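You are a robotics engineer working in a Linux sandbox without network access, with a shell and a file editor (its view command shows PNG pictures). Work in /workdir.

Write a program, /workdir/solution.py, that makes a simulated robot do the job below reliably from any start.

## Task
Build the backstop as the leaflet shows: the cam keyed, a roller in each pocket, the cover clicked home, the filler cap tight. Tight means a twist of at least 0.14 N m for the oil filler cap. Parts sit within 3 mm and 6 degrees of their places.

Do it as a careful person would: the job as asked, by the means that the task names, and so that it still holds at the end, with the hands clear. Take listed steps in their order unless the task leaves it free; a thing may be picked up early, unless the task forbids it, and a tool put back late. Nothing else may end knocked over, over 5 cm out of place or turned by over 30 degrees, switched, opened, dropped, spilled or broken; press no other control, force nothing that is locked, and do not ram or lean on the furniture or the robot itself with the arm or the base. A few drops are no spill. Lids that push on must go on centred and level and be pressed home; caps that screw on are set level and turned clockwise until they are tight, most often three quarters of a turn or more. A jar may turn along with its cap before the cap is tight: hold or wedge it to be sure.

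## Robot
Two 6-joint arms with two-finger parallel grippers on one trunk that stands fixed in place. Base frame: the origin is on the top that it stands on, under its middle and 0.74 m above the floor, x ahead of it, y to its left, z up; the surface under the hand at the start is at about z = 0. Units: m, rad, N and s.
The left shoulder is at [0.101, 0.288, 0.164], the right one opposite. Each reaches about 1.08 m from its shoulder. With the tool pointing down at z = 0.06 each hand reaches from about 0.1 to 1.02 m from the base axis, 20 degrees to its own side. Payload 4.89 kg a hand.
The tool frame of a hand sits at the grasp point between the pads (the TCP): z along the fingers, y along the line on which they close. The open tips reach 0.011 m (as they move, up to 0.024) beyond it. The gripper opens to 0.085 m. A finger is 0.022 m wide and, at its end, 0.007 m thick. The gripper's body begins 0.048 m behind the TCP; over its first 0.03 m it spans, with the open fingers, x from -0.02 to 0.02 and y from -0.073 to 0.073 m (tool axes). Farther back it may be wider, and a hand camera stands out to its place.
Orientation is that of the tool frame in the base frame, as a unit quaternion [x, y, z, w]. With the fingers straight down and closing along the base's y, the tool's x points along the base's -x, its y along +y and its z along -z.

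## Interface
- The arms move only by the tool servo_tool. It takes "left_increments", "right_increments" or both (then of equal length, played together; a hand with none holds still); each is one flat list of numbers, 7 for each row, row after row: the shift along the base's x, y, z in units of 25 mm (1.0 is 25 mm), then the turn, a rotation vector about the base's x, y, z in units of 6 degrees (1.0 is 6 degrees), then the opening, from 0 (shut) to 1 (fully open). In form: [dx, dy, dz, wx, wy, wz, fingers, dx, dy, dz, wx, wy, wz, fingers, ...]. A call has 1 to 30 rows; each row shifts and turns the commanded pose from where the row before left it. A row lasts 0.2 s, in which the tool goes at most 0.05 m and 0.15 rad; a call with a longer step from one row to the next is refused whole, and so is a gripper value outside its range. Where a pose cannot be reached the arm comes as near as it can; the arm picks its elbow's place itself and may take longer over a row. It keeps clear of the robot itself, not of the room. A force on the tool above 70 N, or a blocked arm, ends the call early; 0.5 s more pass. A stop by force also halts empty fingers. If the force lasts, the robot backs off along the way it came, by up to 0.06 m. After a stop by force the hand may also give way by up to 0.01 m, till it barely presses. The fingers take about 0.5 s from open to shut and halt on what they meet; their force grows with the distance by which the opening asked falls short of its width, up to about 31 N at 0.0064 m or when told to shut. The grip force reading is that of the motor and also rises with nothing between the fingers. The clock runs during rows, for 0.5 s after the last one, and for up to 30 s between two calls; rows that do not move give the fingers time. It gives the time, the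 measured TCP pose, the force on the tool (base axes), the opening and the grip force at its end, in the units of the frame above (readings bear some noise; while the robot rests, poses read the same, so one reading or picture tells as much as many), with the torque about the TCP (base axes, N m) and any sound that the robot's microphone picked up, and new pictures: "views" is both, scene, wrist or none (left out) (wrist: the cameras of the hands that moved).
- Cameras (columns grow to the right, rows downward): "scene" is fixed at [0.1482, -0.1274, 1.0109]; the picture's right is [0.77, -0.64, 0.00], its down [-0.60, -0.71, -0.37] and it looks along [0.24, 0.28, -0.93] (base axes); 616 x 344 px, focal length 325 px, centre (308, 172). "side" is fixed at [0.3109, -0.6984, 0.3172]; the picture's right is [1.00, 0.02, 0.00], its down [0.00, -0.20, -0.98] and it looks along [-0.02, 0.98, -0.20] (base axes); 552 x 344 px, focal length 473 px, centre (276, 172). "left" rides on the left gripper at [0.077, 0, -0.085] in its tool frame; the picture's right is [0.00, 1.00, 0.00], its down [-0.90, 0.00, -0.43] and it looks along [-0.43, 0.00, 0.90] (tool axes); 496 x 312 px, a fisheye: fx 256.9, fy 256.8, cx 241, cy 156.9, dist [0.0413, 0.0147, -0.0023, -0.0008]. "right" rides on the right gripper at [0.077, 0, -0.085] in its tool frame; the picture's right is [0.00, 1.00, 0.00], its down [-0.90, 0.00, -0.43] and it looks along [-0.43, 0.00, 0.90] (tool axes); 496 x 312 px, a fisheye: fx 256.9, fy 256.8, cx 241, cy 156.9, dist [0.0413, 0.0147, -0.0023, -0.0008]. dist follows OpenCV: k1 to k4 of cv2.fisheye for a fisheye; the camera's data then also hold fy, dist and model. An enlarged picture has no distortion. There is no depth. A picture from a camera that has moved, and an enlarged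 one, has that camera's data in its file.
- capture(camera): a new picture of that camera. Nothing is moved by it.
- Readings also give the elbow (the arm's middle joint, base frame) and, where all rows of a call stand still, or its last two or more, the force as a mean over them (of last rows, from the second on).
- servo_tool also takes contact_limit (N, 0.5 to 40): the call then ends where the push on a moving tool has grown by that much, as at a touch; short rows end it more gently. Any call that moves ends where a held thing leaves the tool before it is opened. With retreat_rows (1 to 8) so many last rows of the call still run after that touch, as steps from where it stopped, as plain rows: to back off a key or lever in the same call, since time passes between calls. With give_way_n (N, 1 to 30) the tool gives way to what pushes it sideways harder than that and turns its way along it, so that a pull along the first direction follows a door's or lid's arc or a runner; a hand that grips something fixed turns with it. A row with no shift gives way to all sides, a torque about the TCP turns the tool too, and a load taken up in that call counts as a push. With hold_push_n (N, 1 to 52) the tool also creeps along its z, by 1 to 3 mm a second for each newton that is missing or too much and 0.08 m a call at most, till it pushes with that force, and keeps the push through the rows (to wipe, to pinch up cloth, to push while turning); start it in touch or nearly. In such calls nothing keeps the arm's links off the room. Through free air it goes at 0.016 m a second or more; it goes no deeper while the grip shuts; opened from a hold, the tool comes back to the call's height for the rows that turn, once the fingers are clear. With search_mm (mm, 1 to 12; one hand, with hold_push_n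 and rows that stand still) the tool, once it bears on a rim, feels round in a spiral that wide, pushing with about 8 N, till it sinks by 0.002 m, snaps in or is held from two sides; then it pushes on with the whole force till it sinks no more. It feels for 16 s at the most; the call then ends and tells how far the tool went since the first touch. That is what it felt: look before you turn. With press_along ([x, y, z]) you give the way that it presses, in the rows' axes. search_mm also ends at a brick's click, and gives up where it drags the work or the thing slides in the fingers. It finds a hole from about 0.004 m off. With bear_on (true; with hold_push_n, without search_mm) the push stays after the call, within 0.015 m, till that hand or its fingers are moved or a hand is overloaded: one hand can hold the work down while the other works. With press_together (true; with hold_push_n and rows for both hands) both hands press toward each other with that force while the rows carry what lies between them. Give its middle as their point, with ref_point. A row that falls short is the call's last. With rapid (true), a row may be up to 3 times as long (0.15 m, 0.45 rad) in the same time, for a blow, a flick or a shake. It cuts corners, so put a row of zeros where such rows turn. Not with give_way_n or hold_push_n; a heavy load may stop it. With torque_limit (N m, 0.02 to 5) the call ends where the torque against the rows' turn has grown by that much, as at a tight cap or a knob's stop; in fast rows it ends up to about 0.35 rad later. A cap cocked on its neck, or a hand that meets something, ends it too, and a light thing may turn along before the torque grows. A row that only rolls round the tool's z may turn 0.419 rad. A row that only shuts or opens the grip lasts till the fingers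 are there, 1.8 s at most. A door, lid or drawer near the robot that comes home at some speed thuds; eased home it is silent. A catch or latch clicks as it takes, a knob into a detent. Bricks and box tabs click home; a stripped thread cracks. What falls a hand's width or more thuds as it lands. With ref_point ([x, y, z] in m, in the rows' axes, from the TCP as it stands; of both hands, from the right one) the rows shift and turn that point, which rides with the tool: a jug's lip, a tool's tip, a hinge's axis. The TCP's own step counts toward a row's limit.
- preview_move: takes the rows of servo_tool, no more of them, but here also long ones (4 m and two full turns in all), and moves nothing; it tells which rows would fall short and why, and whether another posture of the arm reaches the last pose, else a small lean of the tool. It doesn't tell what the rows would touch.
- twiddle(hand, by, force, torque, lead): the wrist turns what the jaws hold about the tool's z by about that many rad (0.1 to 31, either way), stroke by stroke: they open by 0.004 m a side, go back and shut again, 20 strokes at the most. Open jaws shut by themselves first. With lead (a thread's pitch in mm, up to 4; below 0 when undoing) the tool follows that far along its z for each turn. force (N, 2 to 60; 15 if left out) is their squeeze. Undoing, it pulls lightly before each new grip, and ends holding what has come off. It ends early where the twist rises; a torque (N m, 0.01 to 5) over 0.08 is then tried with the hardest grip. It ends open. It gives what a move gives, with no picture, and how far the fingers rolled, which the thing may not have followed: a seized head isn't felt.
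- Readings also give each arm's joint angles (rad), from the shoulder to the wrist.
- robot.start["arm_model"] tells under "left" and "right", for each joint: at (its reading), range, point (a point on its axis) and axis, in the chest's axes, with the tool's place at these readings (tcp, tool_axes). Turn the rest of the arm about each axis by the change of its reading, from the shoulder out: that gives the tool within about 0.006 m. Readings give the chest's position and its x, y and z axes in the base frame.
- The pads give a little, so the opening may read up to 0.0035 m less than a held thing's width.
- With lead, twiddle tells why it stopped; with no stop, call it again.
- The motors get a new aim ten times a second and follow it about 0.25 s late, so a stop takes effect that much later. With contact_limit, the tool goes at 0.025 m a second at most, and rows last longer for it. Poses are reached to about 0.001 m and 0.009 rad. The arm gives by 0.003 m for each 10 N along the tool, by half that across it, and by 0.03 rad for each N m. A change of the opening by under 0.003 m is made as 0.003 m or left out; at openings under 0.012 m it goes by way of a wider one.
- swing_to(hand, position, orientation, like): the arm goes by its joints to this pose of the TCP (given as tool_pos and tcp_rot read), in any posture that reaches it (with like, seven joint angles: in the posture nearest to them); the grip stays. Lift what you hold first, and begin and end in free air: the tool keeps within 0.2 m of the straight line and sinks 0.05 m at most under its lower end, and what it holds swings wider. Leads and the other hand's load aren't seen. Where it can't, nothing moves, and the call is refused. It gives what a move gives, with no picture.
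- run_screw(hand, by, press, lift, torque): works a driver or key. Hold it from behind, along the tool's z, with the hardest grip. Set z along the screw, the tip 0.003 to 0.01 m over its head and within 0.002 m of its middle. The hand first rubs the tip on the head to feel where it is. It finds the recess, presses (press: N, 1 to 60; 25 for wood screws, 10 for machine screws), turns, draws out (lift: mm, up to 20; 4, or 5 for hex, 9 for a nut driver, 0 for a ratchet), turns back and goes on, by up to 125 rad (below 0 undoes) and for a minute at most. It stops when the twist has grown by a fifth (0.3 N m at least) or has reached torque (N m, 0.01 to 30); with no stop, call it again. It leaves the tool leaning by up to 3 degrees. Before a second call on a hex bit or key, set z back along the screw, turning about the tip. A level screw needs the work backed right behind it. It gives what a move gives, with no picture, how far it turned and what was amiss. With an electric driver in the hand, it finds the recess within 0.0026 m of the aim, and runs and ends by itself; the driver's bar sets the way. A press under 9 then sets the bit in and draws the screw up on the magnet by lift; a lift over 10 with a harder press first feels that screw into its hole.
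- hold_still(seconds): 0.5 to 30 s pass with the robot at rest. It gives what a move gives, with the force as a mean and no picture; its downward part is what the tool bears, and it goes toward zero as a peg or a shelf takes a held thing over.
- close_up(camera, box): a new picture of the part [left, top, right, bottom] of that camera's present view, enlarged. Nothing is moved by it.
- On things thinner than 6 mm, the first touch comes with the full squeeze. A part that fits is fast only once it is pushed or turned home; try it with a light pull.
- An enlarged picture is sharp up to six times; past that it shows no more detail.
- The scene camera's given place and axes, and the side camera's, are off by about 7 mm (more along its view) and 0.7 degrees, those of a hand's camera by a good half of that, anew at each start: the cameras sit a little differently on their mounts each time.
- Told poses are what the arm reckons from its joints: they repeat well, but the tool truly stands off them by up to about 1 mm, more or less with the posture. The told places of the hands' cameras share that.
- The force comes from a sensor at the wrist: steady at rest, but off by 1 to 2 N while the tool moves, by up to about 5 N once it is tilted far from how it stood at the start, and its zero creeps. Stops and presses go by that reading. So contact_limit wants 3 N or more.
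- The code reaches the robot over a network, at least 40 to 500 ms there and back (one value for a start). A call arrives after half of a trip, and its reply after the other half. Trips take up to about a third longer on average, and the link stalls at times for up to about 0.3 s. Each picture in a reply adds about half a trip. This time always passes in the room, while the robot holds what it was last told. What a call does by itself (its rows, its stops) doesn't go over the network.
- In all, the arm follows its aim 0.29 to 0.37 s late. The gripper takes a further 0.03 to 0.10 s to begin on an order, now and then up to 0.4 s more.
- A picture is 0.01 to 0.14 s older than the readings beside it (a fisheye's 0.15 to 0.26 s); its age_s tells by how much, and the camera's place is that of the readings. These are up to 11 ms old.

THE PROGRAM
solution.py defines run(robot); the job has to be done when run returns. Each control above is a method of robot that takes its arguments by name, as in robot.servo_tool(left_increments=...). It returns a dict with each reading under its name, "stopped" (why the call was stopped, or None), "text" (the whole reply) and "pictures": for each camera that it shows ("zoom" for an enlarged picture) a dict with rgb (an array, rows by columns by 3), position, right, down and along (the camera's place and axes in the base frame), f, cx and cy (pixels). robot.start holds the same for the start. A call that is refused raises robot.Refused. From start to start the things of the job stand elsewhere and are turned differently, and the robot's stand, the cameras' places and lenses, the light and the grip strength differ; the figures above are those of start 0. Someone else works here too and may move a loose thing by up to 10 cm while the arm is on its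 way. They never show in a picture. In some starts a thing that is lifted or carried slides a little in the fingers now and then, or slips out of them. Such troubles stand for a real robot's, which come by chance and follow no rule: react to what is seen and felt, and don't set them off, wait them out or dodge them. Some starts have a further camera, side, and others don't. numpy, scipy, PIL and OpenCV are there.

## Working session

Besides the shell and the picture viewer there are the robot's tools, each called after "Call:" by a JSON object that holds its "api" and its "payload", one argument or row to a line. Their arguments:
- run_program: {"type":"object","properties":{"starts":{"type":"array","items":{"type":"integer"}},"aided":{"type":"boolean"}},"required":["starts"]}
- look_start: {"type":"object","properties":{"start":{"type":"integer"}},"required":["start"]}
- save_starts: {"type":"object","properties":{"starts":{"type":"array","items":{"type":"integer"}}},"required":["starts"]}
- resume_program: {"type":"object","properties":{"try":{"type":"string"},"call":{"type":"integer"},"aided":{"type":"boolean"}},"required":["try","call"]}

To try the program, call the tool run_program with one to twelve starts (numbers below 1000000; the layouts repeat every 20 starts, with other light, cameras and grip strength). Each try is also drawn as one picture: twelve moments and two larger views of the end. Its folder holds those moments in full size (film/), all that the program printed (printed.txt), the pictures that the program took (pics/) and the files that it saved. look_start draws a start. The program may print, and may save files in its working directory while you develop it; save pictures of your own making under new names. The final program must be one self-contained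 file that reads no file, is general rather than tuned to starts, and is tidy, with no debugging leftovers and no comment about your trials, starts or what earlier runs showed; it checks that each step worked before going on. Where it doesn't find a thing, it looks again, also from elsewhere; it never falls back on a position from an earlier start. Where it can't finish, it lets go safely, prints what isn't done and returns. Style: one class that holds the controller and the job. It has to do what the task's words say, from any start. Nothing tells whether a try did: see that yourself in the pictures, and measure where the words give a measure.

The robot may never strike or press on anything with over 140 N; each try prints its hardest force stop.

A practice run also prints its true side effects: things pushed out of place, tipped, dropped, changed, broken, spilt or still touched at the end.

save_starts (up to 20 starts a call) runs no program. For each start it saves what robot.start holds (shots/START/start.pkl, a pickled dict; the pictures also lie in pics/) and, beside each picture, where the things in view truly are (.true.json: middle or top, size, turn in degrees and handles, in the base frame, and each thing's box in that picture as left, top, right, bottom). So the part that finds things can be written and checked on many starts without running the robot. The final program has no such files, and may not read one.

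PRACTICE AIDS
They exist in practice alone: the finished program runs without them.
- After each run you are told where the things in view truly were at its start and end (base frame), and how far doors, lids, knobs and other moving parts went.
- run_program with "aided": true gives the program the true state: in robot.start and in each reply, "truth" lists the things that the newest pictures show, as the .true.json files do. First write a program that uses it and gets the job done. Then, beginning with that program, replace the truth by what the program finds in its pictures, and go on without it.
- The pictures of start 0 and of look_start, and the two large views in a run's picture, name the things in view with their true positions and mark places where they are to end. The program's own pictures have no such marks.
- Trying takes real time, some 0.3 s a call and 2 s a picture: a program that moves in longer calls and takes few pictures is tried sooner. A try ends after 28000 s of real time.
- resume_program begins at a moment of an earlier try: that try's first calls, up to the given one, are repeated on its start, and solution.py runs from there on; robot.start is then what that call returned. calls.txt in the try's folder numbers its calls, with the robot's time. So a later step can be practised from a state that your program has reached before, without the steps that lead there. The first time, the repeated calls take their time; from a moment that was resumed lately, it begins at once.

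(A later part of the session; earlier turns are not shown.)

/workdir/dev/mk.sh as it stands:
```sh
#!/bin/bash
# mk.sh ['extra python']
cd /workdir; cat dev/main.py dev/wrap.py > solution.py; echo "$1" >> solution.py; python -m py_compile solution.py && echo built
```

```bash
cd /workdir/dev; sed -n 1,420p main.py
```

```text
"""Build the backstop: star cam, shaft key, five rollers, cover and oil filler cap.

Places on the bench are complex numbers x + iy in the base frame, heights count from the mat,
lengths are in metres and angles in degrees. Everything is found with the hand cameras, which are
first calibrated on the empty housing.
"""
from collections import namedtuple
from contextlib import suppress
from itertools import compress, islice, product
from types import SimpleNamespace

import cv2
import numpy as np
from scipy import ndimage
from scipy.optimize import least_squares
from scipy.spatial.transform import Rotation

MM = 0.001

# At yaw 0 the camera is on the -x side and the fingers close along y. A tilt turns the tool about
# the closing line; a positive one raises the camera.
Pose = namedtuple("Pose", "at z yaw tilt", defaults=(0.0,))

# A held part is upright when the tool has this tilt; its foot is then so far ahead of the TCP (away
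# from the camera) and so far below it.
Hold = namedtuple("Hold", "ahead below tilt")

# A part in the fingers. It is lost when they close to less than `least`, and `ready` if it can be put in
# as it is held; `angle` is its own, counted from the tool's yaw.
Load = namedtuple("Load", "name width least radius hold ready angle overturned", defaults=(False, 0.0, False))


def turn(angle):
    """The unit vector at this angle; a product with it turns a place by the angle."""
    return np.exp(1j * np.radians(angle))


def wrap(angle, around=0.0, period=360.0):
    """The equivalent angle that lies nearest to `around`."""
    return (angle - around + period / 2) % period - period / 2 + around


def xyz(at, z):
    return np.stack(np.broadcast_arrays(np.real(at), np.imag(at), np.real(z)), axis=-1)


def orientation(pose):
    return Rotation.from_euler("ZY", [pose.yaw, pose.tilt + 180], degrees=True)


def holding(hold, at, foot, yaw):
    """The pose at which a held part stands upright with its foot at this place and height."""
    return Pose(at - hold.ahead * turn(yaw), foot + hold.below, yaw, hold.tilt)


def elongation(points):
    """How drawn out a patch is, from 0 to 1, turned by twice the angle of its long axis."""
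    return np.mean((points - points.mean()) ** 2) / np.mean(abs(points - points.mean()) ** 2)


# An outline is an array of edge points, one (place, normal, height) to a row, given here in mm.
def arc(radius, z, count=48, first=0.0, last=360.0):
    normals = turn(first + (np.arange(count) + 0.5) / count * (last - first))
    return np.c_[radius * MM * normals, normals, np.full(count, z * MM)]


def lines(corners, z, count=6):
    along = (np.arange(count) + 0.5) / count
    return np.vstack([np.c_[(a + (b - a) * along) * MM, np.full(count, 1j * (a - b) / abs(a - b)),
                            np.full(count, z * MM)] for a, b in zip(corners, corners[1:])])


def square(half, z, count=6):
    return lines([half * (1 + 1j) * 1j ** k for k in range(5)], z, count)


def turned(outline, angle):
    return outline * [turn(angle), turn(angle), 1]


class BackstopBuilder:
    class OutOfReach(RuntimeError):
        """The arm has no way to a pose."""

    class Dropped(RuntimeError):
        """A part has slipped out of the fingers."""

    # The robot.
    FULL_OPENING = 85 * MM
    CAMERA_PITCH = 25.4          # the tilt at which the hand camera looks straight down
    LEAST_SHIFT = 1.5 * MM       # the arm doesn't follow a shorter move
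    YAW_RANGE = 160.0            # each way from the middle of the last joint
    STIFFNESS = 2700.0           # of the arm along the tool, in N/m
    OVERTURN = -50.0, 70.0       # the tilts between which a part is turned over
    CELL = 2 * MM                # of the map of the bench
    MAP_CORNER, MAP_SHAPE = -0.1 - 0.7j, (450, 700)

    # The housing, with the angles counted from the keyway.
    RACE = np.vstack([arc(35.9, 44.5, 60), arc(40.2, 44.5, 60)])
    HOUSING = np.vstack([RACE, arc(11.35, 56, 40)])
    SHAFT_KEYWAY = lines([10.0 + 5.1j, 7.1 + 5.1j, 7.1 - 5.1j, 10.0 - 5.1j], 56)
    KEY_SEAT = 12.2 * MM
    POCKETS = (36, 108, 180, 252, 324)
    ROLLER_SEAT = (28.55 - 0.3j) * MM
    TIGHT = 0.14                 # the twist asked for the cap, in N m

    # The parts as seen from above.
    CAM_HUB = np.vstack([arc(19.3, 34), arc(13.3, 34, 40, 25, 335)])
    CAM_KEYWAY = lines([13 - 4.9j, 17.4 - 4.9j, 17.4 + 4.9j, 13 + 4.9j], 34, 8)
    CAM_LOBE = np.vstack([lines([22.5 - 13.5j, 30 - 13.5j], 18), lines([22.5 + 10.9j, 31 + 10.9j], 18),
                          arc(33.7, 18, 6, 21, 46)])
    CAM = np.vstack([CAM_HUB, CAM_KEYWAY, *map(turned, [CAM_LOBE] * 5, POCKETS)])
    COVER = np.vstack([arc(6.3, 27, 24), arc(25.6, 27), arc(41.9, 7)])
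    KEY_BLOCK = np.vstack([square(19, 16, 10), arc(6.7, 16, 16)])
    KEY_TOP = square(3.5, 40, 8)
    ROLLER_TOP = arc(5.2, 26, 32)

    # width: where the fingers take it; span: the most that they have to span if it has fallen; play: how
    # much wider they open; radius: of its footprint; middle: the height of its widest part's middle;
    # hold: how it is taken when it stands. A roller is taken with the fingers' corners, which fit
    # between the cam's hub and the rim.
    PARTS = {name: SimpleNamespace(width=width * MM, span=span * MM, play=play * MM, radius=radius * MM,
                                   middle=middle * MM, hold=Hold(ahead * MM, below * MM, tilt))
             for name, width, span, play, radius, middle, (ahead, below, tilt) in (
                 ("cam", 40, 48, 14, 35, 9, (0, 43, 0)),
                 ("key", 8, 36, 12, 6, 18, (0, 51, 0)),
                 ("roller", 12, 28, 10, 6, 13, (-5.8, 46.8, 35)),
                 ("cover", 53, 60, 15, 42, 4, (0, 33, 0)),
                 ("cap", 29, 32, 12, 15, 16, (0, 35, 0)))}

    def __init__(self, robot):
        self.robot = robot
        self.state = robot.start
        self.arms = [self.make_arm("left", 1), self.make_arm("right", -1)]
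        self.free = np.zeros(self.MAP_SHAPE, bool)        # cells last seen to be bare mat
        self.mat = self.free.copy()                       # cells ever seen to be bare mat
        self.leaflet = np.full(self.MAP_SHAPE[1], 0.6)    # x of the leaflet's foot for each y
        self.housing = None
        self.keyway = None
        self.stack = 56 * MM                              # the height of the assembly so far
        self.pockets = list(self.POCKETS)                 # those that are still empty
        self.first_views = {}                             # the wide pictures before any work
        self.sightings = []                               # where parts may be
        self.misses = []                                  # the place and yaw of each failed grasp
        self.at_work = self.arms[0]
        self.latched = False                              # whether the cover was last heard to click home

    def make_arm(self, name, side):
        camera = self.state["pictures"][name]
        axes = np.array([camera["right"], camera["down"], camera["along"]])
        mount = axes @ (camera["position"] - self.state[name + "_tool_pos"])
        arm = SimpleNamespace(name=name, side=side, lens=camera, mount=np.r_[mount, 0, 0, 0],
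                              base=complex(*self.state["arm_model"][name]["point"][0][:2]),
                              opening=self.FULL_OPENING, floor=0.0, housing=None, mat=None,
                              load=None, stowed=False)
        self.take_readings(arm)
        return arm

    # ------------------------------------------------------------------ moving

    def call(self, control, **arguments):
        """Use one of the robot's controls, and listen for the cover's catch."""
        self.state = control(**arguments)
        heard = self.state["text"].partition("heard:")[2]
        if "snap" in heard or "pop" in heard:
            self.latched = heard.rfind("snap") > heard.rfind("pop")

    def reading(self, arm, name):
        return np.array(self.state[f"{arm.name}_{name}"])

    def heading(self, arm, at):
        """The yaw at which the last joint is in its middle when the tool is over this place."""
        reach = at - arm.base
        return np.degrees(np.angle(reach) + arm.side * np.arcsin(min(1.0, 0.133 / abs(reach))))

    def measured(self, arm):
        x, y, z = self.reading(arm, "tool_pos")
        axes = Rotation.from_quat(self.reading(arm, "tcp_rot")).as_matrix()
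        yaw = wrap(np.degrees(np.arctan2(-axes[0, 1], axes[1, 1])), self.heading(arm, x + 1j * y))
        return Pose(x + 1j * y, z - arm.floor, yaw, np.degrees(np.arctan2(axes[2, 0], -axes[2, 2])))

    def take_readings(self, arm):
        """Take the measured pose as the commanded one, as the robot does after a stop."""
        arm.pose = self.measured(arm)
        arm.aim = self.reading(arm, "tool_pos"), Rotation.from_quat(self.reading(arm, "tcp_rot"))

    @staticmethod
    def between(start, goal, step, swing):
        """Poses on the straight way to the goal, at most `step` metres and `swing` degrees apart."""
        way = np.hypot(abs(goal.at - start.at), goal.z - start.z) / step
        angle = np.hypot(goal.yaw - start.yaw, goal.tilt - start.tilt) / swing
        count = int(max(way, angle)) + 1
        return [Pose(*(a + (b - a) * k / count for a, b in zip(start, goal))) for k in range(1, count + 1)]

    def rows(self, arm, poses):
        """The increments that lead through the poses, and the aim that they leave."""
        position, rotation = arm.aim
        points = np.array([xyz(pose.at, pose.z + arm.floor) for pose in poses])
        if np.linalg.norm(points - position, axis=1).max() < self.LEAST_SHIFT:
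            points[:] = position
        rows = []
        for goal in zip(points, map(orientation, poses)):
            rows += [*(goal[0] - position) / 0.025, *(goal[1] * rotation.inv()).as_rotvec(degrees=True) / 6,
                     arm.opening / self.FULL_OPENING]
            position, rotation = goal
        return {arm.name + "_increments": [float(value) for value in rows]}, (position, rotation)

    def move(self, arm, *waypoints, step=0.04, swing=7.0, **limits):
        """Go through the waypoints in straight lines. Tells whether the move was stopped."""
        poses = []
        for start, goal in zip((arm.pose,) + waypoints, waypoints):
            poses += self.between(start, goal, step, swing)
        for first in range(0, len(poses), 30):
            batch = poses[first:first + 30]
            rows, arm.aim = self.rows(arm, batch)
            arm.pose = batch[-1]
            self.call(self.robot.servo_tool, **rows, **limits)
            if self.state["stopped"]:
                self.take_readings(arm)
            if arm.load and self.reading(arm, "opening") < arm.load.least:
                arm.load = None
                self.shift(arm, rise=0.03)
                raise self.Dropped("a part slipped out of the fingers")
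            if self.state["stopped"]:
                return True
        return False

    def shift(self, arm, rise=0.0, yaw=0.0, **options):
        return self.move(arm, arm.pose._replace(z=arm.pose.z + rise, yaw=arm.pose.yaw + yaw), **options)

    def grip(self, arm, opening):
        arm.opening = opening
        self.move(arm, arm.pose)

    @staticmethod
    def finger_reach(opening):
        """How far the fingertips lie beyond the TCP."""
        return np.interp(opening, [0.012, 0.04, 0.052, 0.085], [0.024, 0.0223, 0.0203, 0.011])

    def settle(self, arm):
        """Wait till the hand is at rest in free air. Tells whether it is where it was sent."""
        for _ in range(5):
            before = self.reading(arm, "tool_pos")
            self.call(self.robot.hold_still, seconds=0.5)
            if np.linalg.norm(self.reading(arm, "tool_pos") - before) < 0.4 * MM:
                break
        if np.linalg.norm(self.reading(arm, "tool_pos") - arm.aim[0]) > 4 * MM:
            self.take_readings(arm)
            return False
        self.trim(arm, 0.3)
        return True

    def trim(self, arm, gain):
        """Have the next move make up for a part of the hand's present miss. Gives the level miss."""
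        position, rotation = arm.aim
        miss = self.reading(arm, "tool_pos") - position
        twist = (Rotation.from_quat(self.reading(arm, "tcp_rot")) * rotation.inv()).as_rotvec()
        arm.aim = position + gain * miss, Rotation.from_rotvec(gain * twist) * rotation
        return np.hypot(*miss[:2])

    def approach(self, arm, goal):
        """Come down to the goal in short steps, each of which corrects the one before."""
        steps = [goal._replace(z=goal.z + rise * MM) for rise in (8, 6, 4, 2, 0)]
        self.travel(arm, steps[0])
        for pose in steps[1:]:
            self.move(arm, pose, pose)
            if self.trim(arm, 0.6) < 0.3 * MM:
                break

    def lower(self, arm, z, force):
        """Go down to this height unless something bears first. Gives the height reached."""
        goal = arm.pose._replace(z=z)
        if self.move(arm, goal, step=4 * MM, contact_limit=force):
            arm.pose = goal._replace(z=arm.pose.z)
            arm.aim = xyz(goal.at, arm.pose.z + arm.floor), orientation(goal)
        return self.measured(arm).z

    # ------------------------------------------------------------------ planning

    def cells(self, at):
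        index = (at - self.MAP_CORNER) / self.CELL
        return (np.clip(np.rint(index.real), 0, self.MAP_SHAPE[0] - 1).astype(int),
                np.clip(np.rint(index.imag), 0, self.MAP_SHAPE[1] - 1).astype(int))

    def places(self):
        rows, columns = np.indices(self.MAP_SHAPE)
        return self.MAP_CORNER + (rows + 1j * columns) * self.CELL

    def hand_balls(self, arm, pose, opening):
        """The hand, its load and the wrist at this pose as balls: centres and radii."""
        half, tip = opening / 2, self.finger_reach(opening)
        fingers = [(0.007, half + 0.004, tip - 0.004, 0.004), (0.005, half + 0.007, tip - 0.018, 0.007),
                   (0.004, half + 0.011, tip - 0.040, 0.012), (0.008, min(half + 0.024, 0.058), -0.03, 0.012),
                   (0.005, min(half + 0.03, 0.058), -0.05, 0.015), (0.005, 0.055, -0.08, 0.016)]
        balls = [(a * x, b * y, z, r) for x, y, z, r in fingers for a in (-1, 0, 1) for b in (-1, 1)]
        balls += [(0.038, 0, -0.1, 0.021), (-0.038, 0, -0.1, 0.021), (0, 0, -0.125, 0.053), (0, 0, -0.165, 0.053)]
        balls += [(0.078, 0, -0.1, 0.023), (0, 0, -0.21, 0.055), (0, 0, -0.25, 0.06)]
        if arm.load:
            ahead, below, tilt = arm.load.hold
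            foot = xyz(ahead + arm.load.radius * turn(np.arange(8) * 45), -below)
            balls += [(*edge, 0) for edge in orientation(Pose(0, 0, 0, tilt)).inv().apply(foot)]
        balls = np.array(balls)
        rotation = orientation(pose)
        centres = xyz(pose.at, pose.z) + rotation.apply(balls[:, :3])
        wrist = xyz(pose.at, pose.z) + rotation.apply([0, 0, -0.242])
        across = xyz(1j * turn(self.heading(arm, complex(*wrist[:2]))), 0)
        back = np.cross(across, rotation.apply([0, 0, 1]))
        joint = wrist + 0.1 * back / np.linalg.norm(back)
        return np.vstack([centres, joint, joint + 0.133 * arm.side * across]), np.r_[balls[:, 3], 0.055, 0.06]

    def clearance(self, arm, pose, opening, room=None, fingers=True):
        """How far the hand stays from everything. `room` maps the distance to the things on the
        mat; without it the whole bench counts as covered."""
        def gap(beside, above):
            return np.where((beside > 0) & (above > 0), np.hypot(beside, above), np.maximum(beside, above))

        centres, radii = self.hand_balls(arm, pose, opening)
        at, z = centres[:, 0] + 1j * centres[:, 1], centres[:, 2]
        cells = self.cells(at)
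        foot = np.where(radii > 0.03, ndimage.minimum_filter1d(self.leaflet, 61)[cells[1]], self.leaflet[cells[1]])
        gaps = [gap(-1.0 if room is None else room[cells], z - 0.04),
                gap(abs(at) - 0.07, z - 0.11),
                np.where(radii > 0.02, z, 1.0),
                np.maximum(z * turn(60).real - (at.real - foot) * turn(60).imag, z - 0.27)]
        if self.housing is not None:
            gaps.append(gap(abs(at - self.housing) - 0.049, z - self.stack))
        return (np.min(gaps, axis=0) - radii)[fingers | (radii > 0.012)].min()

    def ground(self, at):
        """The height of the assembly, the housing's plate, the racks or the mat at these places."""
        local = (at - self.housing) / turn(self.keyway) / MM
        local = abs(local.real) + 1j * abs(local.imag)
        rings = (72, 72, 72, 53, 50.5, 10) if self.latched else (60, 52, 44.5, 44.5, 50.5, 10)
        plate = np.take(rings, np.searchsorted([17, 20.5, 27, 42, 48.5], abs(local))) + 6 * (abs(local - (52 + 58j)) < 7)
        return np.where((local.real < 61) & (local.imag < 67), plate, 16 * ~self.mat[self.cells(at)]) * MM

    def room(self, ignore=False):
        """The distance of each cell from the nearest thing, negative inside of things."""
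        free = self.free | ignore
        return (ndimage.distance_transform_edt(free) - ndimage.distance_transform_edt(~free)) * self.CELL

    def route(self, arm, goal):
        """Waypoints to the goal: up as far as needed, across around the arm's own base, down."""
        start = arm.pose
        nearest = min(0.3, abs(start.at - arm.base), abs(goal.at - arm.base))
        way = [start] + self.between(start, goal, 0.079, 27.9)
        way = [pose._replace(at=arm.base + (pose.at - arm.base) * max(1, nearest / abs(pose.at - arm.base)))
               for pose in way]
        for height in np.arange(min(start.z, goal.z), 0.4, 0.01):
            lifted = [pose._replace(z=max(pose.z, height)) for pose in way]
            if all(self.clearance(arm, pose, arm.opening) > 0.008 for pose in lifted):
                return lifted[:1] * 2 + lifted[1:] + lifted[-1:] + [goal]
        return [pose._replace(z=max(pose.z, 0.4)) for pose in way] + [goal]

    def travel(self, arm, goal):
        for _ in range(2):
            if self.move(arm, *self.route(arm, goal), step=0.027 if arm.load else 0.04):
                raise RuntimeError(f"the {arm.name} arm was stopped on its way")
            if self.settle(arm):
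                return
        raise self.OutOfReach(f"the {arm.name} arm fell short")

    def reachable(self, arm, poses):
        way = self.route(arm, poses[0])[1:] + list(poses[1:])
        reply = self.robot.preview_move(**self.rows(arm, way[-30:])[0])
        return "fall short" not in reply["text"]

    def yaws(self, arm, at, step=7.5):
        return self.heading(arm, at) + np.arange(-self.YAW_RANGE, self.YAW_RANGE + 1, step)

    def first_reachable(self, arm, options):
        """Of several lists of poses, the first that the arm can follow."""
        refused = []
        for poses in options:
            if all(abs(poses[0].yaw - other.yaw) + abs(poses[0].tilt - other.tilt) > 40 for other in refused):
                if self.reachable(arm, poses):
                    return poses
                refused.append(poses[0])
        raise self.OutOfReach(f"the {arm.name} arm can't get there")

    def choose(self, arm, options, opening, enough, room=None):
        """The reachable option whose last pose has most clearance (more than `enough` doesn't count),
        then least turning."""
        def cost(poses):
            return 1e-6 * abs(poses[0].yaw - arm.pose.yaw) - min(enough, self.clearance(arm, poses[-1], opening, room))

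        return self.first_reachable(arm, sorted(options, key=cost))

    def park(self, arm, stowed=False):
        """Put the arm to its side; stowed, it is swung back, so that its shoulder clears the mat."""
        rest = Pose(arm.base + 0.37 * turn(12 * arm.side), 0.36, 0.0)
        swing = [Pose(arm.base + 0.35 * turn(angle * arm.side), 0.67, angle * arm.side)
                 for angle in range(12, 150, 16)]
        if arm.stowed and not stowed:
            self.move(arm, *swing[::-1], rest, step=0.045, swing=8.1)
        elif not arm.stowed:
            if abs(arm.pose.at - rest.at) > 0.01 or abs(arm.pose.z - rest.z) > 0.01:
                self.travel(arm, rest)
            if stowed:
                self.move(arm, *swing, step=0.045, swing=8.1)
        arm.stowed = stowed

    def make_way(self, arm, at):
        """Get the other arm out of the way of work at this place."""
        self.at_work, other = arm, self.arms[arm is self.arms[0]]
        if not other.stowed:
            self.park(other, stowed=abs(at - other.base) < 0.38)
        if arm.stowed:
            self.park(arm)

    def arms_for(self, at):
        """The arms that may reach this place, the better one first."""
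        able = [arm for arm in self.arms if 0.2 < abs(at - arm.base) < 0.9]
        return sorted(able, key=lambda arm: abs(at - arm.base) + (abs(at - arm.base) < 0.255))

    # ------------------------------------------------------------------ seeing

    def camera_pose(self, arm, at, z, yaw, lean=0.0):
        """The pose that puts the camera here, its view leaning forward by `lean` from straight down."""
        x, y, height = xyz(at, z) - arm.mount[:3] @ self.camera_axes(yaw, lean)
```

```bash
cd /workdir/dev; ./mk.sh "INJECT = dict(cam=0.8,key=0.6,roller=0.4,cover=0.8,cap=0.8); WHERE=(0.004,0.085)"; sed -n 420,850p main.py
```

```text
built
        x, y, height = xyz(at, z) - arm.mount[:3] @ self.camera_axes(yaw, lean)
        return Pose(x + 1j * y, height, yaw, self.CAMERA_PITCH - lean)

    @staticmethod
    def camera_axes(yaw, lean):
        return orientation(Pose(0, 0, yaw, -lean)).apply([[0, 1, 0], [-1, 0, 0], [0, 0, 1]])

    def picture(self, arm, at, z, half):
        """An enlarged picture of what lies within `half` of this point."""
        pose, lens = self.measured(arm), arm.lens
        axes = self.camera_axes(pose.yaw, self.CAMERA_PITCH - pose.tilt)
        ray = axes @ (xyz(at, z) - xyz(pose.at, pose.z)) - arm.mount[:3]
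        angle = np.arctan2(np.hypot(*ray[:2]), ray[2])
        offset = lens["f"] * angle * (1 + lens["dist"][0] * angle ** 2) * np.exp(1j * np.arctan2(ray[1], ray[0]))
        size = int(lens["f"] * np.arctan(half / np.linalg.norm(ray)))
        height, width = lens["rgb"].shape[:2]
        u = int(np.clip(lens["cx"] + offset.real, size, width - size))
        v = int(np.clip(lens["cy"] + offset.imag, size, height - size))
        shot = self.robot.close_up(camera=arm.name, box=[u - size, v - size, u + size, v + size])["pictures"]["zoom"]
        return self.make_view(arm, shot, self.reading(arm, "tool_pos"), at)

    @staticmethod
    def make_view(arm, shot, tool, at):
        rgb = shot["rgb"].astype(np.float32)
        logs = np.log(cv2.GaussianBlur(rgb, (0, 0), 1.2) + 6)
        return SimpleNamespace(
            arm=arm, at=at, tool=tool, f=shot["f"], centre=np.array([shot["cx"], shot["cy"]]) - 0.5,
            axes=Rotation.from_matrix([shot["right"], shot["down"], shot["along"]]).as_matrix(),
            image=cv2.GaussianBlur(np.sqrt(rgb + 4), (0, 0), 0.8),
            chroma=logs[..., 1] - logs[..., 0] + 1j * (logs[..., 1] - logs[..., 2]))

    def look_down(self, arm, at, half):
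        """A picture from straight above, past the open fingers."""
        self.grip(arm, max(arm.opening, 0.06))
        options = [[self.camera_pose(arm, at, 0.25, yaw)] for yaw in self.yaws(arm, at, 15)[1:-1]]
        self.travel(arm, self.choose(arm, options, arm.opening, 0.03)[0])
        return self.picture(arm, at, 0.025, half)

    def overview(self, arm):
        """A picture of the housing and its plate, always from the same pose."""
        self.make_way(arm, self.housing)
        self.grip(arm, self.FULL_OPENING)
        self.travel(arm, self.camera_pose(arm, self.housing, 0.27, 90 * arm.side))
        view = self.picture(arm, self.housing, 0.03, 0.105)
        self.update_map(view)
        return view

    @staticmethod
    def project(view, points, mount=None):
        mount = view.arm.mount if mount is None else mount
        rays = (points + [0, 0, view.arm.floor] - view.tool) @ view.axes.T - mount[:3]
        rays = rays @ Rotation.from_rotvec(mount[3:]).as_matrix().T
        return view.centre + view.f * rays[..., :2] / rays[..., 2:]

    def sample(self, view, layer, places, z, outside=None):
        """The values of a layer of the picture at these places, taken to be at this height."""
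        pixels = self.project(view, xyz(np.atleast_2d(places), z)).astype(np.float32)
        border = cv2.BORDER_REPLICATE if outside is None else cv2.BORDER_CONSTANT
        return cv2.remap(layer.astype(np.float32), pixels[..., 0], pixels[..., 1], cv2.INTER_LINEAR,
                         borderMode=border, borderValue=outside or 0)

    @staticmethod
    def grid(at, count, step):
        ticks = np.arange(-count, count + 1) * step
        return at + ticks[:, None] + 1j * ticks

    @staticmethod
    def is_mat(view):
        relative = view.chroma / view.arm.mat
        return (relative.real > 0.55) & (relative.real < 1.9) & (abs(relative.imag) < 0.45)

    def mat_around(self, view, at, radius, z):
        """The share of a ring round this place that shows bare mat."""
        return self.sample(view, self.is_mat(view), at + radius * turn(np.arange(36) * 10), z, 0).mean()

    def matches(self, view, outline, at, half, step, least, angles=(0,)):
        """Where edges in the picture run along the outline: (share, place, angle), best first."""
        margin, count = int(abs(outline[:, 0]).max() / step) + 2, int(half / step)
        scores = 0
        for z in np.unique(outline[:, 2]):
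            image = self.sample(view, view.image, self.grid(at, count + margin, step), z)
            slopes = (cv2.Sobel(image, cv2.CV_32F, 0, 1) + 1j * cv2.Sobel(image, cv2.CV_32F, 1, 0)) / 8
            edges = (slopes ** 2).mean(axis=2)          # squared, so dark on light counts as light on dark
            edges /= abs(edges) + max(0.01, 6 * np.median(abs(edges)))
            edges = cv2.GaussianBlur(np.dstack([edges.real, edges.imag]).astype(np.float32), (0, 0), 0.7)
            level = []
            for angle in angles:
                places, normals, _ = turned(outline[outline[:, 2] == z], angle).T
                pattern = np.zeros((2 * margin + 1, 2 * margin + 1, 2), np.float32)
                cells = tuple(np.rint(xyz(places, 0).T[:2] / step).astype(int) + margin)
                np.add.at(pattern, cells, xyz(normals ** 2, 0)[:, :2])
                level.append(cv2.matchTemplate(edges, pattern, cv2.TM_CCORR))
            scores = scores + np.array(level) / len(outline)
        best, places = scores.max(axis=0), self.grid(at, count, step)
        peaks = (best == ndimage.maximum_filter(best, int(0.012 / step))) & (best > least)
        found = zip(best[peaks], places[peaks], np.array(angles)[scores.argmax(axis=0)][peaks])
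        return sorted(found, key=lambda match: -match[0])

    def find_edges(self, view, places, normals, heights, reach):
        """The strongest edge within `reach` pixels of each point: its pixel and the outline's
        normal there, which is zero where no edge was found."""
        pixels = self.project(view, xyz(places, heights))
        along = self.project(view, xyz(places + 0.1j * MM * normals, heights)) - pixels
        across = along[:, ::-1] * [1, -1] / np.linalg.norm(along, axis=1)[:, None]
        steps = np.arange(-reach - 1, reach + 1.1, 0.5)
        u, v = (pixels[:, None] + across[:, None] * steps[:, None]).transpose(2, 0, 1)
        profile = np.array([ndimage.map_coordinates(view.image[..., k], [v, u], order=1, mode="nearest")
                            for k in range(3)])
        slope = np.sqrt(((profile[..., 2:] - profile[..., :-2]) ** 2).mean(axis=0))
        peak = slope[:, 1:-1].argmax(axis=1) + 1
        before, top, after = (slope[np.arange(len(peak)), peak + k] for k in (-1, 0, 1))
        offset = steps[peak + 1] + np.clip(0.25 * (before - after) / np.minimum(before - 2 * top + after, -1e-9),
                                           -0.5, 0.5)
        found = (top > 0.2) & (top >= before) & (top >= after)
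        return pixels + across * offset[:, None], across * found[:, None]

    def fit(self, view, outline, at, angle=0.0):
        """Refine a match on the edges: the place, the angle, and the share of points that fit."""
        places, normals, heights = outline.T
        guess = np.array([at.real, at.imag, angle])

        def laid(x):
            return complex(*x[:2]) + places * turn(x[2])

        def misses(x):
            return ((self.project(view, xyz(laid(x), heights)) - pixels) * across).sum(axis=1)

        for reach in (4, 2.5, 1.5):
            pixels, across = self.find_edges(view, laid(guess), normals * turn(guess[2]), heights, reach)
            guess = least_squares(lambda x: np.r_[misses(x), (x - guess) * [10, 10, 0.2]], guess,
                                  loss="soft_l1", f_scale=0.5, x_scale=[MM, MM, 2]).x
        return complex(*guess[:2]), guess[2], np.mean(across.any(axis=1) & (abs(misses(guess)) < 1.2))

    def calibrate(self, arm):
        """Find how the camera really sits on this hand, and where this arm finds the housing."""
        self.make_way(arm, self.housing)
        views = []
        for yaw, lean, aside in ((90, 0, 0), (90, 20, -0.06), (0, 0, 0.07j), (0, 0, 0), (0, 0, -0.07j),
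                                 (-90, 20, -0.06), (-90, 0, 0)):
            yaw *= arm.side
            x, y, z = xyz(self.housing + aside, 0.045) - 0.205 * self.camera_axes(yaw, lean)[2]
            self.travel(arm, self.camera_pose(arm, x + 1j * y, z, yaw, lean))
            views.append(self.picture(arm, self.housing, 0.045, 0.066))
        self.fit_mount(arm, views)
        return views

    def fit_mount(self, arm, views):
        places, normals, heights = self.HOUSING.T
        rough = [max(((share, at, lift) for lift in np.arange(-12, 13, 3) * MM for share, at, _
                      in self.matches(view, self.HOUSING + [0, 0, lift], self.housing, 0.025, 0.5 * MM, 0.35)),
                     key=lambda match: match[0], default=None) for view in views]
        seen = [self.project(view, xyz(match[1] + places, heights + match[2]))
                for view, match in zip(views, rough) if match]
        views = [view for view, match in zip(views, rough) if match]
        if len(views) < 5:
            raise RuntimeError("the housing can't be made out")
        start = np.r_[arm.mount, self.housing.real, self.housing.imag, 0]

        def pixels(view, x):
            return self.project(view, xyz(complex(*x[6:8]) + places, heights + x[8]), x[:6])

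        def solve(misses, guess):
            weights = np.array([100] * 3 + [300] * 3 + [0, 0, 1000])
            return least_squares(lambda x: np.concatenate(misses(x) + [(x - start) * weights]), guess,
                                 loss="soft_l1", f_scale=0.4, x_scale=MM).x

        def edge_misses(x):
            return [((pixels(view, x) - found) * across).sum(axis=1) for view, (found, across) in zip(views, edges)]

        best = solve(lambda x: [(pixels(view, x) - at)[::10].ravel() for view, at in zip(views, seen)], start)
        for reach in (4, 3, 2, 2):
            arm.mount = best[:6]
            edges = [self.find_edges(view, complex(*best[6:8]) + places, normals, heights + best[8], reach)
                     for view in views]
            best = solve(edge_misses, best)
        fitting = [across.any(axis=1) & (abs(miss) < 1.2) for miss, (_, across) in zip(edge_misses(best), edges)]
        if np.mean(fitting) < 0.6:
            raise RuntimeError(f"the {arm.name} camera can't be calibrated")
        arm.mount, arm.housing, arm.floor = best[:6], complex(*best[6:8]), best[8]
        arm.pose = arm.pose._replace(z=arm.pose.z - arm.floor)

    def find_keyway(self, views):
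        """The direction of the shaft's keyway, from the pictures taken straight above it."""
        angles = []
        for view in views:
            found = self.matches(view, self.SHAFT_KEYWAY, view.arm.housing, 0.25 * MM, 0.2 * MM, 0.4, range(0, 360, 2))
            if found:
                outline = np.vstack([self.SHAFT_KEYWAY, arc(11.35, 56, 40, 35, 325)])
                angles.append(self.fit(view, outline, *found[0][1:])[1])
        if not angles:
            raise RuntimeError("the shaft's keyway can't be made out")
        middle = min(angles, key=lambda angle: abs(wrap(np.array(angles) - angle)).sum())
        return np.median(wrap(np.array(angles), middle))

    # ------------------------------------------------------------------ finding the parts

    def update_map(self, view):
        mat = self.sample(view, self.is_mat(view), self.places(), 0.02, outside=-9)
        self.free = np.where(mat < 0, self.free, mat > 0.5)
        self.mat |= mat > 0.5

    def small_things(self, view, half):
        """Things as thin as a roller or the key, even where they touch larger ones:
        (place, length, direction)."""
        step = 0.5 * MM
        places = self.grid(view.at, int(half / step), step)
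        mat = self.sample(view, self.is_mat(view), places, 0.012, outside=-9)
        solid = cv2.medianBlur(np.uint8(mat < 0.5), 5)

        def opened(mask, size):
            return cv2.morphologyEx(mask, cv2.MORPH_OPEN, cv2.getStructuringElement(cv2.MORPH_ELLIPSE, (size, size)))

        thick = cv2.morphologyEx(opened(solid, 33) | (mat < 0), cv2.MORPH_CLOSE, np.ones((9, 9), np.uint8))
        labels, count = ndimage.label(opened(solid & ~cv2.dilate(thick, np.ones((3, 3), np.uint8)), 9))
        things = []
        for label in range(1, count + 1):
            points = places[labels == label]
            direction = np.angle(elongation(points), deg=True) / 2
            local = (points - points.mean()) / turn(direction)
            length, width = np.ptp(local.real), np.ptp(local.imag)
            at = points.mean() + (local.real.max() + local.real.min()) / 2 * turn(direction)
            if 5.5 * MM < length < 42 * MM and width < 14 * MM and self.mat_around(
                    view, at, length / 2 + 4 * MM, 0.012) > 0.45:
                things.append((at, length, direction))
        return things

    def red_things(self, view, half):
        """Red patches of the cap's size that lie on the mat: their places and their points."""
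        step = 0.4 * MM
        places = self.grid(view.at, int(half / step), step)
        red = self.sample(view, view.chroma.real, places, 0.022, outside=0) < -0.3
        labels, count = ndimage.label(ndimage.binary_fill_holes(red))
        things = []
        for label in range(1, count + 1):
            patch = labels == label
            at = places[patch].mean()
            if (300 < patch.sum() * (step / MM) ** 2 < 1100 and abs(places[patch] - at).max() < 26 * MM
                    and self.mat_around(view, at, 21 * MM, 0.022) > 0.3):
                things.append((at, places[patch], places[patch & ~red]))
        return things

    def strays(self, name, before, after, half):
        """What has turned up between two pictures from one pose and may be this part, the plainest
        first: the places that each covers."""
        part, step, level = self.PARTS[name], 0.7 * MM, 0.03
        places = self.grid(after.at, int(half / step), step)
        old, new = (np.maximum(1, self.sample(view, view.image, places, level, outside=0)) for view in (before, after))
        dimmer = np.minimum(old, new).max(axis=2)
        was_mat, mat = (self.sample(view, self.is_mat(view), places, level) > 0.5 for view in (before, after))
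        mat &= self.ground(places) == 0
        telling = ndimage.binary_erosion(dimmer > 1, iterations=3) & (dimmer < 15) & (was_mat | ~mat)
        old *= cv2.medianBlur(np.uint8(np.clip(100 * (new / old).mean(axis=2), 0, 255)), 101)[..., None] / 100
        change = np.maximum(new - cv2.dilate(old, None), cv2.erode(old, None) - new).max(axis=2) * telling
        changed = ndimage.binary_closing(change > 0.8 + 0.7 * mat, iterations=2 + int(part.radius / (5 * MM)))
        labels, count = ndimage.label(ndimage.binary_opening(ndimage.binary_fill_holes(changed), iterations=3))
        x, y, height = after.tool + after.arm.mount[:3] @ after.axes
        found = []
        for patch in (labels == label for label in range(1, count + 1)):
            if max(45 * MM ** 2, 0.8 * part.radius ** 2) < patch.sum() * step ** 2 < 25 * part.radius ** 2 and mat[patch].mean() < 0.85:
                for z in np.arange(0.09, 0, -2 * MM):       # along the line of sight, down to where it rests
                    points = complex(x, y) + (places[patch] - complex(x, y)) * (height - z) / (height - level)
                    if z < self.ground(points.mean()) + max(8 * MM, part.radius / 3):
                        break
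                found.append((len(self.missed(points.mean())), -change[patch].sum(), points))
        return [points for misses, _, points in sorted(found, key=lambda stray: stray[:2])
                if misses < 4 and self.on_bench(points.mean())]

    def lies_on_mat(self, points):
        return np.mean(self.ground(points) == 0) > 0.7

    def whole(self, name, points):
        """These places of a stray cam or cover, together with what else the map shows of it."""
        covered = ndimage.binary_opening(~self.free & (self.ground(self.places()) == 0), iterations=2)
        covered[self.cells(points)] = True
        labels, _ = ndimage.label(covered)
        patch = labels == labels[self.cells(points[len(points) // 2])]
        return self.places()[patch] if patch.sum() < (2.1 * self.PARTS[name].radius / self.CELL) ** 2 else points

    def spot(self, view, half=0.2):
        """Note what may be parts in a wide picture."""
        seen = []
        for name, outline, least, radius, angles in (("cam", self.CAM_HUB, 0.6, 39 * MM, (0,)),
                                                     ("cover", self.COVER, 0.55, 46 * MM, (0,)),
                                                     ("key", self.KEY_BLOCK, 0.75, 31 * MM, range(0, 90, 10)),
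                                                     ("roller", self.ROLLER_TOP, 0.8, 10 * MM, (0,))):
            seen += [(name, at, share) for share, at, _ in self.matches(view, outline, view.at, half, MM, least, angles)
                     if self.mat_around(view, at, radius, 0.02) > 0.45]
        seen += [("cap", at, 1.0) for at, _, _ in self.red_things(view, half)]
        round_tops = [at for name, at, _ in seen if name == "roller"]
        for at, length, _ in self.small_things(view, half):
            if all(abs(at - top) > 12 * MM for top in round_tops):
                seen += [("roller", at, 0.6 if 10 * MM < length < 15 * MM or 20 * MM < length < 30 * MM else 0.3),
                         ("key", at, 0.7 if length > 30 * MM else 0.3)]
        for name, at, share in seen:
            if self.on_bench(at):
                self.expect(name, at, share)

    def on_bench(self, at):
        """Whether this place lies on the mat, short of the leaflet and off the robot's own feet."""
        outline = cv2.convexHull(np.float32(np.argwhere(ndimage.binary_erosion(self.free, iterations=3))))
        row, column = self.cells(at)
        return (cv2.pointPolygonTest(outline, (float(row), float(column)), True) > 2
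                and at.real < self.leaflet[column] + 0.01
                and abs(at) > 0.07 and all(abs(at - arm.base) > 0.1 for arm in self.arms))

    def expect(self, name, at, share, points=None):
        self.sightings.append(SimpleNamespace(name=name, at=at, share=share, points=points))

    def missed(self, at):
        """The yaws at which a grasp has failed at this place."""
        return [yaw for place, yaw in self.misses if abs(place - at) < 15 * MM]

    def wide_look(self, arm, at, camera, yaw):
        self.make_way(arm, at)
        pose = Pose(camera + 0.033 * turn(yaw), 0.35 - arm.floor, yaw, self.CAMERA_PITCH)
        if not self.reachable(arm, [pose]):
            return None
        self.grip(arm, self.FULL_OPENING)
        self.travel(arm, pose)
        return self.picture(arm, at, 0.0, 0.185)

    def survey(self, near_bases=False):
        """Wide pictures of the mat. What lies under an arm's shoulder only the other arm sees."""
        views = []
        for arm in self.arms:
            if near_bases:
                tiles = [(0.2 - 0.33j, 0.22 - 0.24j, 0), (0.3, 0.3 + 0.07j, 90), (0.45 + 0.5j, 0.44 + 0.55j, 90)]
            else:
                tiles = [(0.42 + 0.36j, 0.44 + 0.43j, 90), (0.45 + 0.11j, 0.44 + 0.18j, 90), (0.17 + 0.11j, 0.24 + 0.18j, 90)]
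            for at, camera, yaw in tiles:
                at, camera = (place if arm.side > 0 else np.conj(place) for place in (at, camera))
                views.append(self.wide_look(arm, at, camera, yaw * arm.side))
        return [view for view in views if view]

    def search(self, name):
        """Sightings of the part, the likeliest first. When they run out it looks over the mat again,
        also for anything new, then from other places, and at last at whatever is faintly like the part."""
        for least, near_bases in product((0.5, 0.0), (None, False, True, False)):
            for view in [] if near_bases is None else self.survey(near_bases):
                self.update_map(view)
                self.spot(view)
                for points in self.strays(name, self.first_views.get((view.arm.name, view.at), view), view, 0.2):
                    if abs(points.mean() - self.housing) > 0.055:
                        self.expect(name, points.mean(), 0.95 if self.lies_on_mat(points) else 0.51, points)
            while candidates := [seen for seen in self.sightings if seen.name == name and seen.share > least]:
                best = max(candidates, key=lambda seen: round(seen.share, 1) + 0.01 * seen.at.imag)
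                patches = [seen.points for seen in self.forget(name, best.at) if seen.points is not None]
                yield best.at, min(patches, key=len, default=None)

    def forget(self, name, at):
        """Strike out the sightings of the part at this place, and give them."""
        near = [seen.name == name and abs(seen.at - at) < 15 * MM for seen in self.sightings]
        struck = list(compress(self.sightings, near))
        self.sightings = list(compress(self.sightings, np.logical_not(near)))
        return struck

    def measure(self, name, view, half):
        """The part nearest to the middle of a close picture, or None. Its angle is that of the cam's
        keyway or the key's side; of a part that has tipped over by `tip`, the way its top points. Its
        foot is None if it isn't plain what it stands on."""
        def part(at, angle=0.0, tip=0.0, foot=0.0):
            return SimpleNamespace(name=name, at=at, angle=angle, tip=tip, foot=foot)

        found = []
        if name == "cam":
            for _, at, _ in self.matches(view, self.CAM_HUB, view.at, half, 0.4 * MM, 0.55)[:2]:
                for _, at, angle in self.matches(view, self.CAM, at, MM, 0.4 * MM, 0.55, range(0, 360, 2))[:1]:
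                    at, angle, share = self.fit(view, self.CAM, at, angle)
                    if share > 0.6:
                        found.append(part(at, angle))
        elif name == "cover":
            for _, at, _ in self.matches(view, self.COVER, view.at, half, 0.4 * MM, 0.55)[:1]:
                found.append(part(self.fit(view, self.COVER, at)[0]))
        elif name == "cap":
            for at, points, lettering in self.red_things(view, half + 20 * MM):
                spread = elongation(points)
                if abs(spread) > 0.2:                   # on its side, with the thread sticking out
                    axis = 1j * np.sqrt(spread / abs(spread))
                    axis *= -np.sign(np.mean(((points - at) / axis).real ** 3))
                    found.append(part(at + 2 * MM * axis, np.angle(axis, deg=True), 90.0))
                elif len(lettering) > 100:
                    corners = cv2.boxPoints(cv2.minAreaRect(np.float32(xyz(lettering / MM, 0)[:, :2])))
                    offset = complex(*corners.mean(axis=0)) * MM - at
                    found.append(part(at, np.angle(offset, deg=True), 41.0) if abs(offset) > 2.5 * MM else part(at))
                else:                                   # on its head: one tilt brings it as far as its side
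                    found.append(part(at, self.heading(view.arm, at) + 90, 100.0))
        else:
            length = 2 * self.PARTS[name].middle
            found = [part(at, direction, 90.0) for at, size, direction in self.small_things(view, half + 25 * MM)
                     if abs(size - length) < 3.5 * MM]
            lying = [other.at for other in found]
            outline, angles = (self.KEY_TOP, range(0, 90, 5)) if name == "key" else (self.ROLLER_TOP, (0,))
            for _, at, angle in self.matches(view, outline, view.at, half, 0.25 * MM, 0.55, angles):
                at, angle, share = self.fit(view, outline, at, angle)
                on_mat = self.mat_around(view, at, 10 * MM, 0.025) > (0.8 if name == "key" else 0.45)
                in_block = name == "key" and self.matches(view, arc(6.7, 16), at, 3 * MM, 0.25 * MM, 0.5)
                least = 0.85 if any(abs(at - other) < length / 2 for other in lying) else 0.65
                if share > least and (on_mat or name == "key"):
                    found.append(part(at, angle, foot=0.0 if on_mat else 4 * MM if in_block else None))
        return min(found, key=lambda part: abs(part.at - view.at), default=None)

    def inspect(self, arm, name, at):
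        """Look at a part from straight above it. Gives the part, or None if it isn't there."""
        part = self.PARTS[name]
        self.make_way(arm, at)
        arm.opening = max(part.width + part.play, 0.06)
        for _ in range(3):
            view = self.look_down(arm, at, max(0.05, part.radius + 0.028))
            self.update_map(view)
            found = self.measure(name, view, 0.025)
            if found is None or abs(found.at - at) < 6 * MM:
                break
            at = found.at
        return found

    def sees(self, arm, outline, foot, at, slack, angles=(0,)):
        """Whether a part with this outline stands at this height within `slack` of the place."""
        outline = outline + [0, 0, foot]
        view = self.look_down(arm, at, abs(outline[:, 0]).max() + 0.025)
        fits = [self.fit(view, outline, *match[1:])
                for match in self.matches(view, outline, at, 2 * slack, 0.25 * MM, 0.35, angles)[:1]]
        return any(share > 0.6 and abs(place - at) < slack for place, _, share in fits)

    # ------------------------------------------------------------------ handling the parts

    def upright_grasps(self, arm, found):
        """Poses at which to take a standing part, each with the hold that it gives."""
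        hold, yaws = self.PARTS[found.name].hold, self.yaws(arm, found.at)
        if found.name == "key":
            yaws = [yaw for yaw in wrap(found.angle, self.keyway, 90) + 180 * np.arange(-3, 4) if yaws[0] <= yaw <= yaws[-1]]
        if found.name == "cam":
```

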